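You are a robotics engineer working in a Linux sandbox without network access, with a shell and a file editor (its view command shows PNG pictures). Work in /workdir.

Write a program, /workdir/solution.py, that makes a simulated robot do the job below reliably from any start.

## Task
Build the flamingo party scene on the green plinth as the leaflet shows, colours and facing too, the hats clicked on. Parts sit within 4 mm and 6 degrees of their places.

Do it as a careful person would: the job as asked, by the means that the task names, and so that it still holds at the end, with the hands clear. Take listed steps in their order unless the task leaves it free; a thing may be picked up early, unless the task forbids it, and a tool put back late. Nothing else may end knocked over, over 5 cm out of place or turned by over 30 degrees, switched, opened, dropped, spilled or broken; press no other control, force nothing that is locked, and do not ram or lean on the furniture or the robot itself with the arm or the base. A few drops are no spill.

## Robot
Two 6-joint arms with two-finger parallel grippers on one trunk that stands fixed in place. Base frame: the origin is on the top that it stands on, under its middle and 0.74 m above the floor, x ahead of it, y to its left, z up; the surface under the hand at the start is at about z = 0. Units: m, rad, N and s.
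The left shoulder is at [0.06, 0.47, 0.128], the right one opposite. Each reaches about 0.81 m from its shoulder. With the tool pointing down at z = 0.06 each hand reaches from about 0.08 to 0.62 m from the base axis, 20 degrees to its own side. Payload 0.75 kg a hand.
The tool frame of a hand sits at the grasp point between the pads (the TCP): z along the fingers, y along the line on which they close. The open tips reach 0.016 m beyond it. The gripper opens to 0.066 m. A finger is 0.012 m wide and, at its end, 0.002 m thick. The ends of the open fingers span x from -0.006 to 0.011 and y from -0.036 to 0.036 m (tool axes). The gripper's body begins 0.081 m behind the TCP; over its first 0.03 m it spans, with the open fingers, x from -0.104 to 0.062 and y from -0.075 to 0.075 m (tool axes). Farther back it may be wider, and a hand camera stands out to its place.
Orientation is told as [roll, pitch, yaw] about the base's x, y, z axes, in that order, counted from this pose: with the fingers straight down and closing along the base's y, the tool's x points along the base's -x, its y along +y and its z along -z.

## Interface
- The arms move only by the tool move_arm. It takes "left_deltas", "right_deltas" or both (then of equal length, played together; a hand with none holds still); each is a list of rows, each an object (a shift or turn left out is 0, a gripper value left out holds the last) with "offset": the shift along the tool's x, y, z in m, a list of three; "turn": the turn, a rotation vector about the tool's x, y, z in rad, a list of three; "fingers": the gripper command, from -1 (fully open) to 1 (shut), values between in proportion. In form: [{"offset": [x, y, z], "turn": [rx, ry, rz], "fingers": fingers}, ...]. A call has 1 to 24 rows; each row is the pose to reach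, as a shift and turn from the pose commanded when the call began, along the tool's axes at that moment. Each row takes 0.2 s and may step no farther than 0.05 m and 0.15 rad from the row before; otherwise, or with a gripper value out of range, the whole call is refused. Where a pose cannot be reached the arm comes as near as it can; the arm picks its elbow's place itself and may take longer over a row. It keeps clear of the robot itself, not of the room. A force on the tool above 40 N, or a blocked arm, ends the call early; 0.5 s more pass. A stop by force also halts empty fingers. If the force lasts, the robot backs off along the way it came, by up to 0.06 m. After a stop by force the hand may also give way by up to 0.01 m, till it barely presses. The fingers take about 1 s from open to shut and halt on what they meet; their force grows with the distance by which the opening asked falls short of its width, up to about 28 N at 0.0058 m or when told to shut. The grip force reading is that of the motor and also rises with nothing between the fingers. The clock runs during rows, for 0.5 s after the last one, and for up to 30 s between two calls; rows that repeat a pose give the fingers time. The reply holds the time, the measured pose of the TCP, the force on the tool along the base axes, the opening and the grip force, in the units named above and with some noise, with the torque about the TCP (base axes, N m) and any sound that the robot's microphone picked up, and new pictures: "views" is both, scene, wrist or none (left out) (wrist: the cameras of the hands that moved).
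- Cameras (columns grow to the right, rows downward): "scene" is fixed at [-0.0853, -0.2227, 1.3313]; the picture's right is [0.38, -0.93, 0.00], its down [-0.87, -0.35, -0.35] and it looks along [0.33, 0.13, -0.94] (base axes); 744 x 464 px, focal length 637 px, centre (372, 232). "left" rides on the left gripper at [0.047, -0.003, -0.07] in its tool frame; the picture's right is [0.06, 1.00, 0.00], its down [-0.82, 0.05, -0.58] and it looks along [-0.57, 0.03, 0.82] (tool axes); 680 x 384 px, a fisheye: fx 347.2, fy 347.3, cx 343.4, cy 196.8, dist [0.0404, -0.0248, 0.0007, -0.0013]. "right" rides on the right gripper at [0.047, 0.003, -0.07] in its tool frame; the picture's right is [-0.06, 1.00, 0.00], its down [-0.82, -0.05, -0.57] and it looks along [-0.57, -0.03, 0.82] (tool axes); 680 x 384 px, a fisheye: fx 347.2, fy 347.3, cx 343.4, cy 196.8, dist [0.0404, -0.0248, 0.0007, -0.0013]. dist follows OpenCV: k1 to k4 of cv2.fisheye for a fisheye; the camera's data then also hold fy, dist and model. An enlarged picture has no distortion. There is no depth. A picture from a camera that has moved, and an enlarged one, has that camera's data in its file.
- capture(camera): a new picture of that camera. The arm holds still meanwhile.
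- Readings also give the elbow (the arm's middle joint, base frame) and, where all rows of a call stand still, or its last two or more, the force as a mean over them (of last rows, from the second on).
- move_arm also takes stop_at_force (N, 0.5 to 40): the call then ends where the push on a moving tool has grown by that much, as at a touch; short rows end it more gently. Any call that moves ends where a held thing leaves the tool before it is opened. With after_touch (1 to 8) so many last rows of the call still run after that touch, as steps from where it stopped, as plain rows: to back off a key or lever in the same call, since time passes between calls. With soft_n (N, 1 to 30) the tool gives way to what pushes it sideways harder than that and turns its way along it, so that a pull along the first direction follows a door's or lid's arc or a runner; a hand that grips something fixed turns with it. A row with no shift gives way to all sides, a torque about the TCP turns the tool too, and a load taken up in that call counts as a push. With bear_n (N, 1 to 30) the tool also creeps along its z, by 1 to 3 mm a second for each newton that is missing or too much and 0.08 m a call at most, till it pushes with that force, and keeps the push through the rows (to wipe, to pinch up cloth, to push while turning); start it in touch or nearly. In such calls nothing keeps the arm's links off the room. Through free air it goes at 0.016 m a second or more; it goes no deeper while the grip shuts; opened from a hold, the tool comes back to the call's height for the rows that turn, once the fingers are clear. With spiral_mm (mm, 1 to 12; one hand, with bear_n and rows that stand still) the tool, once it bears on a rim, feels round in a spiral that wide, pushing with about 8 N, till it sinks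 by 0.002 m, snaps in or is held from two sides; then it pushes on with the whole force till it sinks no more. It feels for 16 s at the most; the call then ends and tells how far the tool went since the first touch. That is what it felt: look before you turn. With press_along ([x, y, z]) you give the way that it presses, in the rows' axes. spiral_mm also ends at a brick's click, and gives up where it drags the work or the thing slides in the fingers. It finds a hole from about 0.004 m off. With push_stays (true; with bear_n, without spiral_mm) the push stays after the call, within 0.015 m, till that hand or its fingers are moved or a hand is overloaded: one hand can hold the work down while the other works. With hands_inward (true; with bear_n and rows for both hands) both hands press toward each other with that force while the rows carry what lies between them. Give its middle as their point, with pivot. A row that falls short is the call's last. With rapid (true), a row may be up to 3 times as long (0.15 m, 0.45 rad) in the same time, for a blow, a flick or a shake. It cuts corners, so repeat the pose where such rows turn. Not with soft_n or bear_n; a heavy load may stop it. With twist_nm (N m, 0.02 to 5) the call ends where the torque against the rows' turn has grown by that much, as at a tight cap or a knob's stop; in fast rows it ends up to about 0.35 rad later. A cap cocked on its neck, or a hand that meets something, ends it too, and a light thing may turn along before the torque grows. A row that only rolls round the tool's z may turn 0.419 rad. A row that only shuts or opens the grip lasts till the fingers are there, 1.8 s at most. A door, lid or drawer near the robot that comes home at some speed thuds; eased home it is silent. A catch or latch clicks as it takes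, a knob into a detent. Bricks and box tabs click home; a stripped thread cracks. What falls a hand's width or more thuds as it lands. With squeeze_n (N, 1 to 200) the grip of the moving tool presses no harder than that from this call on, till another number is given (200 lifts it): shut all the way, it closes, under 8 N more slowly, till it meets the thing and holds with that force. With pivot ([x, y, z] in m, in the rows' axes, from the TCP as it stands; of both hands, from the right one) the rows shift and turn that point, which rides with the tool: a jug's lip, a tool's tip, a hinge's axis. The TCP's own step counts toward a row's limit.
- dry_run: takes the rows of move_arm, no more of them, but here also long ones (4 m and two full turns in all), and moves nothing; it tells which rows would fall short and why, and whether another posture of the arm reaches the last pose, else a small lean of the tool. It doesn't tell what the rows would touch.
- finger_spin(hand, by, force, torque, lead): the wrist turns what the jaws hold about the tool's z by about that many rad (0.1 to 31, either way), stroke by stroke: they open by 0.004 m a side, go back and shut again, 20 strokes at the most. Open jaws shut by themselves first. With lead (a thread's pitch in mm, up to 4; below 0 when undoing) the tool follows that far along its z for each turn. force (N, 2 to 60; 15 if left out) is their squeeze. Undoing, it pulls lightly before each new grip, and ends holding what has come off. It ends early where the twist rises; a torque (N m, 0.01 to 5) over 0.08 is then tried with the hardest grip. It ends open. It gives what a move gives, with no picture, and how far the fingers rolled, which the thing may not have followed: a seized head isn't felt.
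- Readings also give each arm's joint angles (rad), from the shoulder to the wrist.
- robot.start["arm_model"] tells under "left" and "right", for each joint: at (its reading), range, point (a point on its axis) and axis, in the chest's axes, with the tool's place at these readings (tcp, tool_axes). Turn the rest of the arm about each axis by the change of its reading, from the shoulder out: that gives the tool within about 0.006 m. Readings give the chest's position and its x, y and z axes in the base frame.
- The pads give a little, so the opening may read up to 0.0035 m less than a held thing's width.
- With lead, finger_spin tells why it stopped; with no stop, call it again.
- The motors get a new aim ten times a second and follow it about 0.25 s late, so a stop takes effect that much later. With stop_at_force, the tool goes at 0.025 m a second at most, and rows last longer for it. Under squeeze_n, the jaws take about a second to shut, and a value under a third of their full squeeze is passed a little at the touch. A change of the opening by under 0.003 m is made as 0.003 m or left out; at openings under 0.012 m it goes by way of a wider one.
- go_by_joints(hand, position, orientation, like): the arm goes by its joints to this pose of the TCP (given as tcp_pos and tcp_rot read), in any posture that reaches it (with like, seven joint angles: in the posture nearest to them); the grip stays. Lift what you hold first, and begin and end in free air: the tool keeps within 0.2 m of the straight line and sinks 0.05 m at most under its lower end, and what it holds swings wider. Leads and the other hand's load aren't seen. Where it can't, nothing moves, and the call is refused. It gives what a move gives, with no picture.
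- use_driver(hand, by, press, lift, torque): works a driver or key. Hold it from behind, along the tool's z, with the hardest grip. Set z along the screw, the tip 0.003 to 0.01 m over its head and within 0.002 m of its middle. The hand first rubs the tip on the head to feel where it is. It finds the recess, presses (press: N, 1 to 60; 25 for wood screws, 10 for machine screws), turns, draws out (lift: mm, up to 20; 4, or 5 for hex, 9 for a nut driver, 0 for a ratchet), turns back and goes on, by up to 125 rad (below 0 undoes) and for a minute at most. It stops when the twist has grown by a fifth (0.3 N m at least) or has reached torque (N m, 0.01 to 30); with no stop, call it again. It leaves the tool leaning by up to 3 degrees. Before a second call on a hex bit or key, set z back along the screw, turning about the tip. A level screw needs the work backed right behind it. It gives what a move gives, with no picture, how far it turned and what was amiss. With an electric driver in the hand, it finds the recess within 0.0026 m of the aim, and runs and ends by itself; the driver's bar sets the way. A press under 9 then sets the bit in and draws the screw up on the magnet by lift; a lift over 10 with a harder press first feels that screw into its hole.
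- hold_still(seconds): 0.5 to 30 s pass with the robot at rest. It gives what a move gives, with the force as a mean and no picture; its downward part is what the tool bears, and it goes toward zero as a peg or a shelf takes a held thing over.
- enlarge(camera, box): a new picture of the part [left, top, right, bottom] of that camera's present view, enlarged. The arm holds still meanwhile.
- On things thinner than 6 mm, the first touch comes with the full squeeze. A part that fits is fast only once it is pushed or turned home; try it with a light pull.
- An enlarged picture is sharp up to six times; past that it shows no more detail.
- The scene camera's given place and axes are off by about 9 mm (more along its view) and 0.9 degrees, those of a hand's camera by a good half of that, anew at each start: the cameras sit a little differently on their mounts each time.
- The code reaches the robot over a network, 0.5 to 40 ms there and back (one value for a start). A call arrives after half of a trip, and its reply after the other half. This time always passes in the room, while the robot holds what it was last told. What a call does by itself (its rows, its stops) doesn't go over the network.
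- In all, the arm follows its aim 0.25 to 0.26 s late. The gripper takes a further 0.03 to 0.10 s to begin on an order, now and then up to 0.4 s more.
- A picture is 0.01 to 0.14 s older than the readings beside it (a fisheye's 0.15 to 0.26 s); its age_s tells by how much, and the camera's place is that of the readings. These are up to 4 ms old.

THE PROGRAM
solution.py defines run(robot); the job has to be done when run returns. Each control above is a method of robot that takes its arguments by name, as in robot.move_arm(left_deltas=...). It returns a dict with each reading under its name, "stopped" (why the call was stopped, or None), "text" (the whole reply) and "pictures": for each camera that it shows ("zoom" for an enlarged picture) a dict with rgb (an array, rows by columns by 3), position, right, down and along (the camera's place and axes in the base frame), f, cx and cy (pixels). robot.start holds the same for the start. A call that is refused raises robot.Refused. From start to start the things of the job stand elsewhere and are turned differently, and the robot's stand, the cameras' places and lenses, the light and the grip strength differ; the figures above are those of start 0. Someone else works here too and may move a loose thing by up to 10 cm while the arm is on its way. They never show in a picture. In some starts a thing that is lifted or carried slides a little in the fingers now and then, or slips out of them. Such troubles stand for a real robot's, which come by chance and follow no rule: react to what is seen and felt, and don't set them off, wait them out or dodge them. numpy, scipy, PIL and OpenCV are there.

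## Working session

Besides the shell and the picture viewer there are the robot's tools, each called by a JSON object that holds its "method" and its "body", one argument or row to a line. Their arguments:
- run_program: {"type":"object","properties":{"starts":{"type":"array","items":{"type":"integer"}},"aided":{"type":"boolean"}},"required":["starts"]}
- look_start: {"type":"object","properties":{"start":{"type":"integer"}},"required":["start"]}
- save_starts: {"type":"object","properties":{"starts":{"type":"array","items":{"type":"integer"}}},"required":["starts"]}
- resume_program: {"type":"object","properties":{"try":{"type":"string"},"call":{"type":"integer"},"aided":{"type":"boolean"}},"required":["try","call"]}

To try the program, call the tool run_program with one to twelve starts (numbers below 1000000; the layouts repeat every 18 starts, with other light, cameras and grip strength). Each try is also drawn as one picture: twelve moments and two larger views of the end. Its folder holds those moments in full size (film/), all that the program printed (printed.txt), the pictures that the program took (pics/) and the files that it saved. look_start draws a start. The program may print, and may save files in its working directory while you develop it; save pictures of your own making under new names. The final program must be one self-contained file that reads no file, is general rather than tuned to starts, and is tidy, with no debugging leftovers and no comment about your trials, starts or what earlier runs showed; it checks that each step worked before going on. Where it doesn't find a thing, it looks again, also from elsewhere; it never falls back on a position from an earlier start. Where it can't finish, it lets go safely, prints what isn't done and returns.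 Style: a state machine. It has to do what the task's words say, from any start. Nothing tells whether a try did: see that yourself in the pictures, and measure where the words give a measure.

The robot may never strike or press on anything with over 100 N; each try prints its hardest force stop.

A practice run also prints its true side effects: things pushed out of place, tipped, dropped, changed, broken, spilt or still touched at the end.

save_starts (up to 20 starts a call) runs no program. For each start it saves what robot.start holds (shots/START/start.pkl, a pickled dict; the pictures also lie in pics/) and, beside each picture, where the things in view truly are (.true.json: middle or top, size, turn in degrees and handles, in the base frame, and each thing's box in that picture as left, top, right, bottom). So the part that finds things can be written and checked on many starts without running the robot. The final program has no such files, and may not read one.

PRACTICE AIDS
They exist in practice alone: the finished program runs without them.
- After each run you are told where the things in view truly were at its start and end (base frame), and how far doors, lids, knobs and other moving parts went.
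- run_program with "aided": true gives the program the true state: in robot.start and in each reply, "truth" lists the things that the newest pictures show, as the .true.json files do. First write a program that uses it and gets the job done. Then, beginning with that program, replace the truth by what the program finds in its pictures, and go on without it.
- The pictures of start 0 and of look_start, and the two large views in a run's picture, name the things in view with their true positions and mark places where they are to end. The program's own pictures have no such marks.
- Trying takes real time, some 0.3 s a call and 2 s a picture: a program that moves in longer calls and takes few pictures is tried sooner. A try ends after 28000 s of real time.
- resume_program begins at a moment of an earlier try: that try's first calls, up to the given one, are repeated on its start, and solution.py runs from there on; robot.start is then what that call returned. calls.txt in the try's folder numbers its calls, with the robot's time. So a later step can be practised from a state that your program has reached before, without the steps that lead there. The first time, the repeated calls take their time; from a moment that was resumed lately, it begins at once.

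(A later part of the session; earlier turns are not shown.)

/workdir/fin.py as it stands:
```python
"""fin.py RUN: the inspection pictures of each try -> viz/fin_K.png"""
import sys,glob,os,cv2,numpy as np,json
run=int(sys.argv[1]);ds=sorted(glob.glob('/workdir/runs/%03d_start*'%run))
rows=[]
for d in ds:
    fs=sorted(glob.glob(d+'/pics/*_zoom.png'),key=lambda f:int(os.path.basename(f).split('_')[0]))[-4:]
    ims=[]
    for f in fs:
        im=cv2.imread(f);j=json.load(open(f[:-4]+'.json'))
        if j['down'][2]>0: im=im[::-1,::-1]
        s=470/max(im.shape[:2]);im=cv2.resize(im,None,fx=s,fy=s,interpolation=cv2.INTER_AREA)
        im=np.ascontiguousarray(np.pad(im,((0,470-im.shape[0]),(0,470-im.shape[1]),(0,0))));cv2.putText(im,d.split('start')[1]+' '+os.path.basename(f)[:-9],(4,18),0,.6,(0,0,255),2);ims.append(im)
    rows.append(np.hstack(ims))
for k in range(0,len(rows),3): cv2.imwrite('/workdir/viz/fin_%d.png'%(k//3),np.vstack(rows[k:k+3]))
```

View /workdir/viz/a.png

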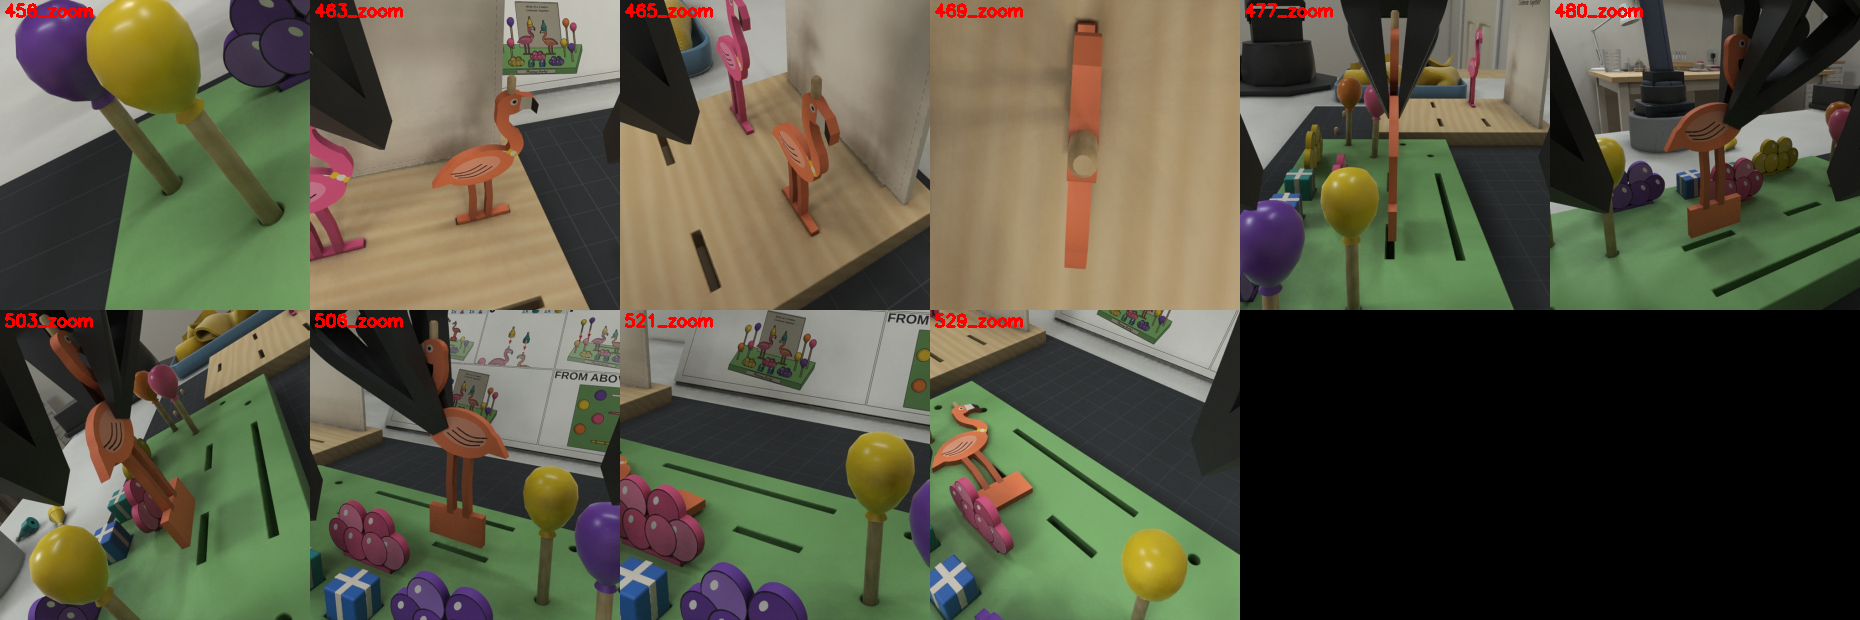

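```bash
cd /workdir && awk '$2>760 && $2<905' runs/049_start139/calls.txt | cut -c1-100 | paste - - - - ; ls runs/049_start139/pics | sort -n | awk -F_ '$1>455 && $1<540' | grep png | tr '\n' ' '; cat runs/049_start139/pics/506_zoom.json | head -c 900; echo; ls exp; cat exp/probe4.py
```

```text
428 761.0 s move_arm	429 761.0 s enlarge	430 763.8 s move_arm	431 763.8 s enlarge
432 765.6 s move_arm	433 767.3 s move_arm	434 769.0 s move_arm	435 770.7 s move_arm
436 772.4 s move_arm	437 774.1 s move_arm	438 775.8 s move_arm	439 777.5 s move_arm
440 779.2 s move_arm	441 780.9 s move_arm	442 782.6 s move_arm	443 784.4 s move_arm
444 786.1 s move_arm	445 787.8 s move_arm	446 789.5 s move_arm	447 791.2 s move_arm
448 792.9 s move_arm	449 794.6 s move_arm	450 795.5 s move_arm	451 796.4 s move_arm
452 797.9 s move_arm	453 800.9 s move_arm	454 800.9 s enlarge	455 805.8 s move_arm
456 805.8 s enlarge	457 807.6 s move_arm	458 809.3 s move_arm	459 811.0 s move_arm
460 812.9 s move_arm	461 814.6 s move_arm	462 816.3 s move_arm	463 818.0 s move_arm
464 819.0 s move_arm	465 819.9 s move_arm	466 821.0 s move_arm	467 822.1 s move_arm
468 823.0 s move_arm	469 824.5 s move_arm	470 827.0 s move_arm	471 827.0 s enlarge
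472 828.0 s move_arm	473 828.9 s move_arm	474 830.6 s move_arm	475 834.1 s move_arm
476 837.2 s move_arm	477 838.9 s move_arm	478 842.4 s move_arm	479 842.4 s enlarge
480 846.3 s move_arm	481 846.3 s enlarge	482 850.5 s move_arm	483 853.9 s move_arm
484 853.9 s capture	485 857.6 s move_arm	486 857.6 s capture	487 861.1 s move_arm
488 864.7 s move_arm	489 864.7 s capture	490 868.8 s move_arm	491 868.8 s capture
492 877.4 s move_arm	493 882.0 s move_arm	494 882.0 s enlarge	495 884.8 s move_arm
496 884.8 s enlarge	497 891.8 s move_arm	498 893.6 s move_arm	499 898.2 s move_arm
500 899.5 s move_arm	501 899.5 s enlarge	502 903.4 s move_arm	503 903.4 s enlarge
456_zoom.png 463_zoom.png 465_zoom.png 469_zoom.png 477_zoom.png 480_zoom.png 503_zoom.png 506_zoom.png 521_zoom.png 529_zoom.png 531_zoom.png 535_right.png 537_right.png {"position": [0.1201, -0.1695, 0.1428], "right": [-0.4048, 0.9124, 0.0594], "down": [0.3037, 0.0729, 0.9499], "along": [0.8625, 0.4025, -0.3067], "f": 847.0, "cx": 363.2, "cy": 419.3, "age_s": 0.212}
drop.py
dry.py
e1.py
e2.py
e3.py
e4.py
full.py
jam.py
jam2.py
probe.py
probe2.py
probe3.py
probe4.py
res.py
shift.py
short.py
survey.py
def main(robot):
    s=robot.start
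    print(s['text'][:700])
    robot.capture(camera="scene")
    a=Arm(robot,'right');b=Arm(robot,'left');a.other=b;b.other=a
    print('q',a.q.round(2),'tool',(a.tool[:3,3]*1000).round(),'left',(b.tool[:3,3]*1000).round())
    T=a.tool
    top=a.joints_for(shifted(T,(0.247-T[2,3])*Z))
    goal=np.array([1.08,0.48,1.07,-0.11,1.28,0.33])
    for q in [*np.linspace(a.q,top,3)[1:],*np.linspace(top,goal,7)[1:]]:
        a.follow(q)
        r=a.reply
        print(r['t'],r['right_tcp_pos'],r['right_ft_force'],r['right_grip_width'],re.findall('heard.*',r['text']))
        robot.capture(camera="scene")
```

```bash
cd /workdir && cmp solution.py bak/solution_035_final.py && echo same && export OMP_NUM_THREADS=1 OPENBLAS_NUM_THREADS=1 && python3 fin.py 49 && ls viz/fin_*.png && cat meas46.py | head -80
```

```text
same
viz/fin_0.png
viz/fin_1.png
viz/fin_2.png
viz/fin_3.png
import numpy as np
from scipy.optimize import least_squares
# end truth of run 039: order pinkF, orangeF, bunchY, bunchP, bunchV, backdrop, tallV, tallY, shortP, shortO, tallO, tallP, shortY, shortV, presT, presB
D={115:[324,-9,324,-79,266,17,295,-45,266,-107,358,-45,358,38,332,65,310,37,286,65,354,-129,335,-154,310,-128,288,-154,266,-28,266,-61],
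116:[321,-8,323,-78,265,18,294,-44,265,-106,357,-44,353,40,331,68,309,39,284,66,355,-132,331,-156,310,-127,287,-156,265,-28,265,-62],
117:[321,-8,324,-78,266,18,294,-44,266,-106,356,-44,356,43,332,70,311,39,285,65,355,-132,334,-159,309,-125,286,-156,265,-27,265,-62],
118:[321,-9,322,-79,266,17,294,-46,266,-107,360,-45,357,38,336,65,309,36,286,65,353,-130,334,-159,309,-128,286,-155,266,-27,266,-62],
119:[327,-8,324,-78,266,18,294,-45,266,-106,358,-44,357,38,334,64,311,39,286,65,353,-130,336,-157,311,-128,286,-154,266,-27,266,-61],
120:[324,-7,324,-78,266,18,294,-43,266,-106,358,-43,356,39,334,71,310,38,286,67,355,-132,336,-156,310,-124,285,-153,266,-26,265,-61],
121:[274,-9,274,-79,216,17,244,-44,216,-106,310,-45,306,37,287,67,262,39,236,66,308,-129,286,-159,260,-126,236,-155,216,-28,216,-62],
122:[324,-8,326,-78,266,18,294,-44,266,-106,360,-44,356,38,335,70,310,37,286,65,353,-129,334,-154,310,-128,286,-155,266,-27,266,-61],
123:[323,-9,324,-79,265,17,293,-45,265,-107,358,-45,353,41,334,65,308,36,286,64,355,-133,333,-160,309,-127,284,-155,265,-28,265,-63],
124:[271,-8,271,-79,214,18,241,-44,212,-105,307,-44,304,37,283,70,258,38,233,65,302,-127,278,-156,256,-126,230,-154,213,-27,213,-61],
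125:[323,-9,323,-79,265,17,293,-45,265,-107,355,-45,355,37,333,64,309,37,284,67,352,-131,333,-160,311,-129,285,-155,265,-28,265,-62],
126:[323,-9,323,-79,265,17,294,-45,266,-107,355,-45,358,42,330,67,309,37,287,63,356,-133,334,-160,310,-127,285,-157,265,-28,266,-62]}
N='pinkF orangeF bunchY bunchP bunchV backdrop tallV tallY shortP shortO tallO tallP shortY shortV presT presB'.split()
S=np.array([[12,36],[12,-34],[-46,62],[-18,0],[-46,-62],[46,0],[44,85],[22,112],[-2,82],[-26,110],[44,-85],[22,-112],[-2,-82],[-26,-110],[-46,17],[-46,-17]],float)
ref=[2,3,4,14,15]
print('    ',' '.join('%11s'%n for n in N))
for s,v in D.items():
    P=np.array(v,float).reshape(-1,2)
    def loc(x):
        c,sn=np.cos(x[2]),np.sin(x[2]);return (P-x[:2])@np.array([[c,-sn],[sn,c]])-S
    def res(x):
        e=loc(x);return np.r_[e[ref].ravel(),e[[0,1,5],1],.25*e[6:14].ravel()]
    x=least_squares(res,[300,-45,0]).x;e=loc(x)
    print(s,' '.join('%5.1f,%5.1f'%tuple(a) for a in e),'max %.1f'%np.linalg.norm(e,axis=1).max(),N[np.linalg.norm(e,axis=1).argmax()])
```

```bash
cd /workdir && wc -l src/*.py && cat src/j_landing.py
```

```text
   171 src/a_geometry.py
   108 src/b_kinematics.py
   145 src/c_camera.py
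   137 src/d_arm.py
   218 src/e_plinth.py
   200 src/f_shapes.py
   183 src/g_seeing.py
   317 src/h_scene.py
   307 src/i_planning.py
   108 src/j_landing.py
   509 src/k_job.py
  2403 total
# ------------------------------------------------------------------ seating

NEARBY = np.dstack(np.meshgrid(*[np.arange(-35, 36) * 0.1 * MM] * 2, indexing="ij"))


class Landing:
    """Brings a held part's foot into its seat. The joints stick and slip, so the part is made to hover
    again and again till it hangs right. Then the shoulder alone lowers it, on an arc that is known."""

    def __init__(self, grip, shape):
        self.grip, self.arm, self.shape, self.mouth = grip, grip.arm, shape, None
        self.belief = (1 + np.sum(NEARBY ** 2, -1) / (0.7 * MM) ** 2) ** -3     # where the seat truly is
        self.lag = np.zeros(6)

    def aim_at(self, mouth, T):
        """Takes the mouth's turn that suits a part hanging at the pose T."""
        if self.shape.turns == 0:
            self.mouth = pose(mouth[:3, 3], frame(mouth[:3, 2], T[:3, 0]))
        else:
            self.mouth = nearest_turn(mouth, self.shape, T)
        self.arm.heard_snap = False

    def joints(self, twist):
        return self.arm.joints_for(self.mouth @ from_twist(twist) @ self.grip.G)

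    def foot(self, q=None):
        """The foot's shift and turn from the mouth."""
        return to_twist(inv(self.mouth) @ self.arm.tool_at(self.arm.q if q is None else q) @ inv(self.grip.G))

    @property
    def depth(self):
        return -self.foot()[2]

    def swung(self, q, height):
        """The joint angles with the shoulder turned till the foot is at the height."""
        for _ in range(2):
            now, then = self.foot(q + np.outer((0, 1e-3), SHOULDER))[:, 2]
            q = q + SHOULDER * 1e-3 * (height - now) / (then - now)
        return q

    def enters(self, foot):
        """For each place where the seat may be, the chance that the foot enters it."""
        play = np.maximum(self.shape.play - [abs(foot[5]) * self.shape.span, 0], 0.02 * MM)
        edges = np.tanh((NEARBY - foot[:2] + [[[play]], [[-play]]]) / (0.4 * MM))
        return np.prod(edges[0] - edges[1], -1) / 4

    def hover(self):
        """Hovers till the foot hangs over the likeliest place."""
        chances = cv2.filter2D(self.belief, -1, self.enters(np.zeros(6)), borderType=cv2.BORDER_CONSTANT)
        wanted = np.r_[NEARBY.reshape(-1, 2)[chances.argmax()], 0, 0, 0, 0]
        for fussiness in np.linspace(0.88, 0.1, 30):
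            q = self.joints(wanted - self.lag * [1, 1, 0, 0, 0, 1])
            self.arm.follow([self.swung(q, 15 * MM)] * 2, self.swung(q, 6 * MM - self.lag[2]), hold=2)
            foot = self.foot(self.swung(self.arm.q, 0))
            self.lag += 0.4 * (foot - wanted - (self.depth + 6 * MM) * np.eye(6)[2])
            log("   hover", 1000 * foot, -1000 * self.depth, float(np.sum(self.belief * self.enters(foot)) / chances.max()))
            if np.sum(self.belief * self.enters(foot)) > fussiness * chances.max():
                break
        return foot

    def touch_down(self):
        """One try; tells whether the foot went in. If not, the foot is lifted again."""
        foot, q = self.hover(), self.arm.q
        for aim, least, enough in np.array([(3.5, 1, 2.6), (7, 3.5, 3.5)]) * MM:
            self.arm.send(np.array([self.arm.aim_for(self.swung(q, -aim), SHOULDER)] * 2))
            log("  touch", 1000 * foot[[0, 1, 5]], 1000 * self.foot()[:3], self.arm.reply[self.arm.side + "_ft_force"])
            if self.depth > enough:
                return True
            if self.depth < least:
                break
        if self.shape.chamfered and self.push(4.5 * MM, 3):
            return True
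        if self.depth > -1.5 * MM:
            self.belief *= 1 - 0.85 * self.enters(foot)
        self.arm.send(np.array([self.arm.aim_for(self.swung(q, 10 * MM), -SHOULDER)] * 2))
        return False

    def push(self, depth, force=0.0):
        """Moves the foot straight down to the depth and presses there; tells whether it gets that deep."""
        q = self.joints(np.r_[self.foot()[:2], -depth, 0, 0, 0])
        torque = -force * rates(self.foot, q)[2]
        aim = self.arm.aim_for(q, np.clip((q - self.arm.q) / 0.005 + torque / 0.5, -1, 1)) + torque / STIFFNESS
        self.arm.send(np.linspace(self.arm.aim, aim, 3)[[1, 2, 2]])
        log("  push", 1000 * depth, force, 1000 * self.foot(), self.arm.reply[self.arm.side + "_ft_force"], [l for l in self.arm.reply["text"].split("\n") if not l.startswith(("left", "right", "chest", "t:"))])
        return self.depth > depth - 1.5 * MM

    def slide_home(self):
        """Lets a loose fit down to the bottom of its seat."""
        self.push(0.65 * self.shape.depth)
        return any(self.push(self.shape.depth, force) for force in (1, 4, 7)) or self.depth > self.shape.depth - 3 * MM

    def click_home(self):
        """Presses a push fit harder and harder till it snaps. Where the fingers slide, they take it anew."""
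        for _ in range(3):
            start = self.arm.q
            for force in range(3, 25, 3):
                if self.arm.heard_snap or self.depth > self.shape.depth + 2.5 * MM:
                    break
                self.push(self.depth, force)
            if self.arm.heard_snap:
                return True
            self.arm.follow(self.arm.q)
            self.arm.grip(self.grip.opening)
            self.arm.follow(start, hold=2)
            self.arm.grip(0)
        return False
```

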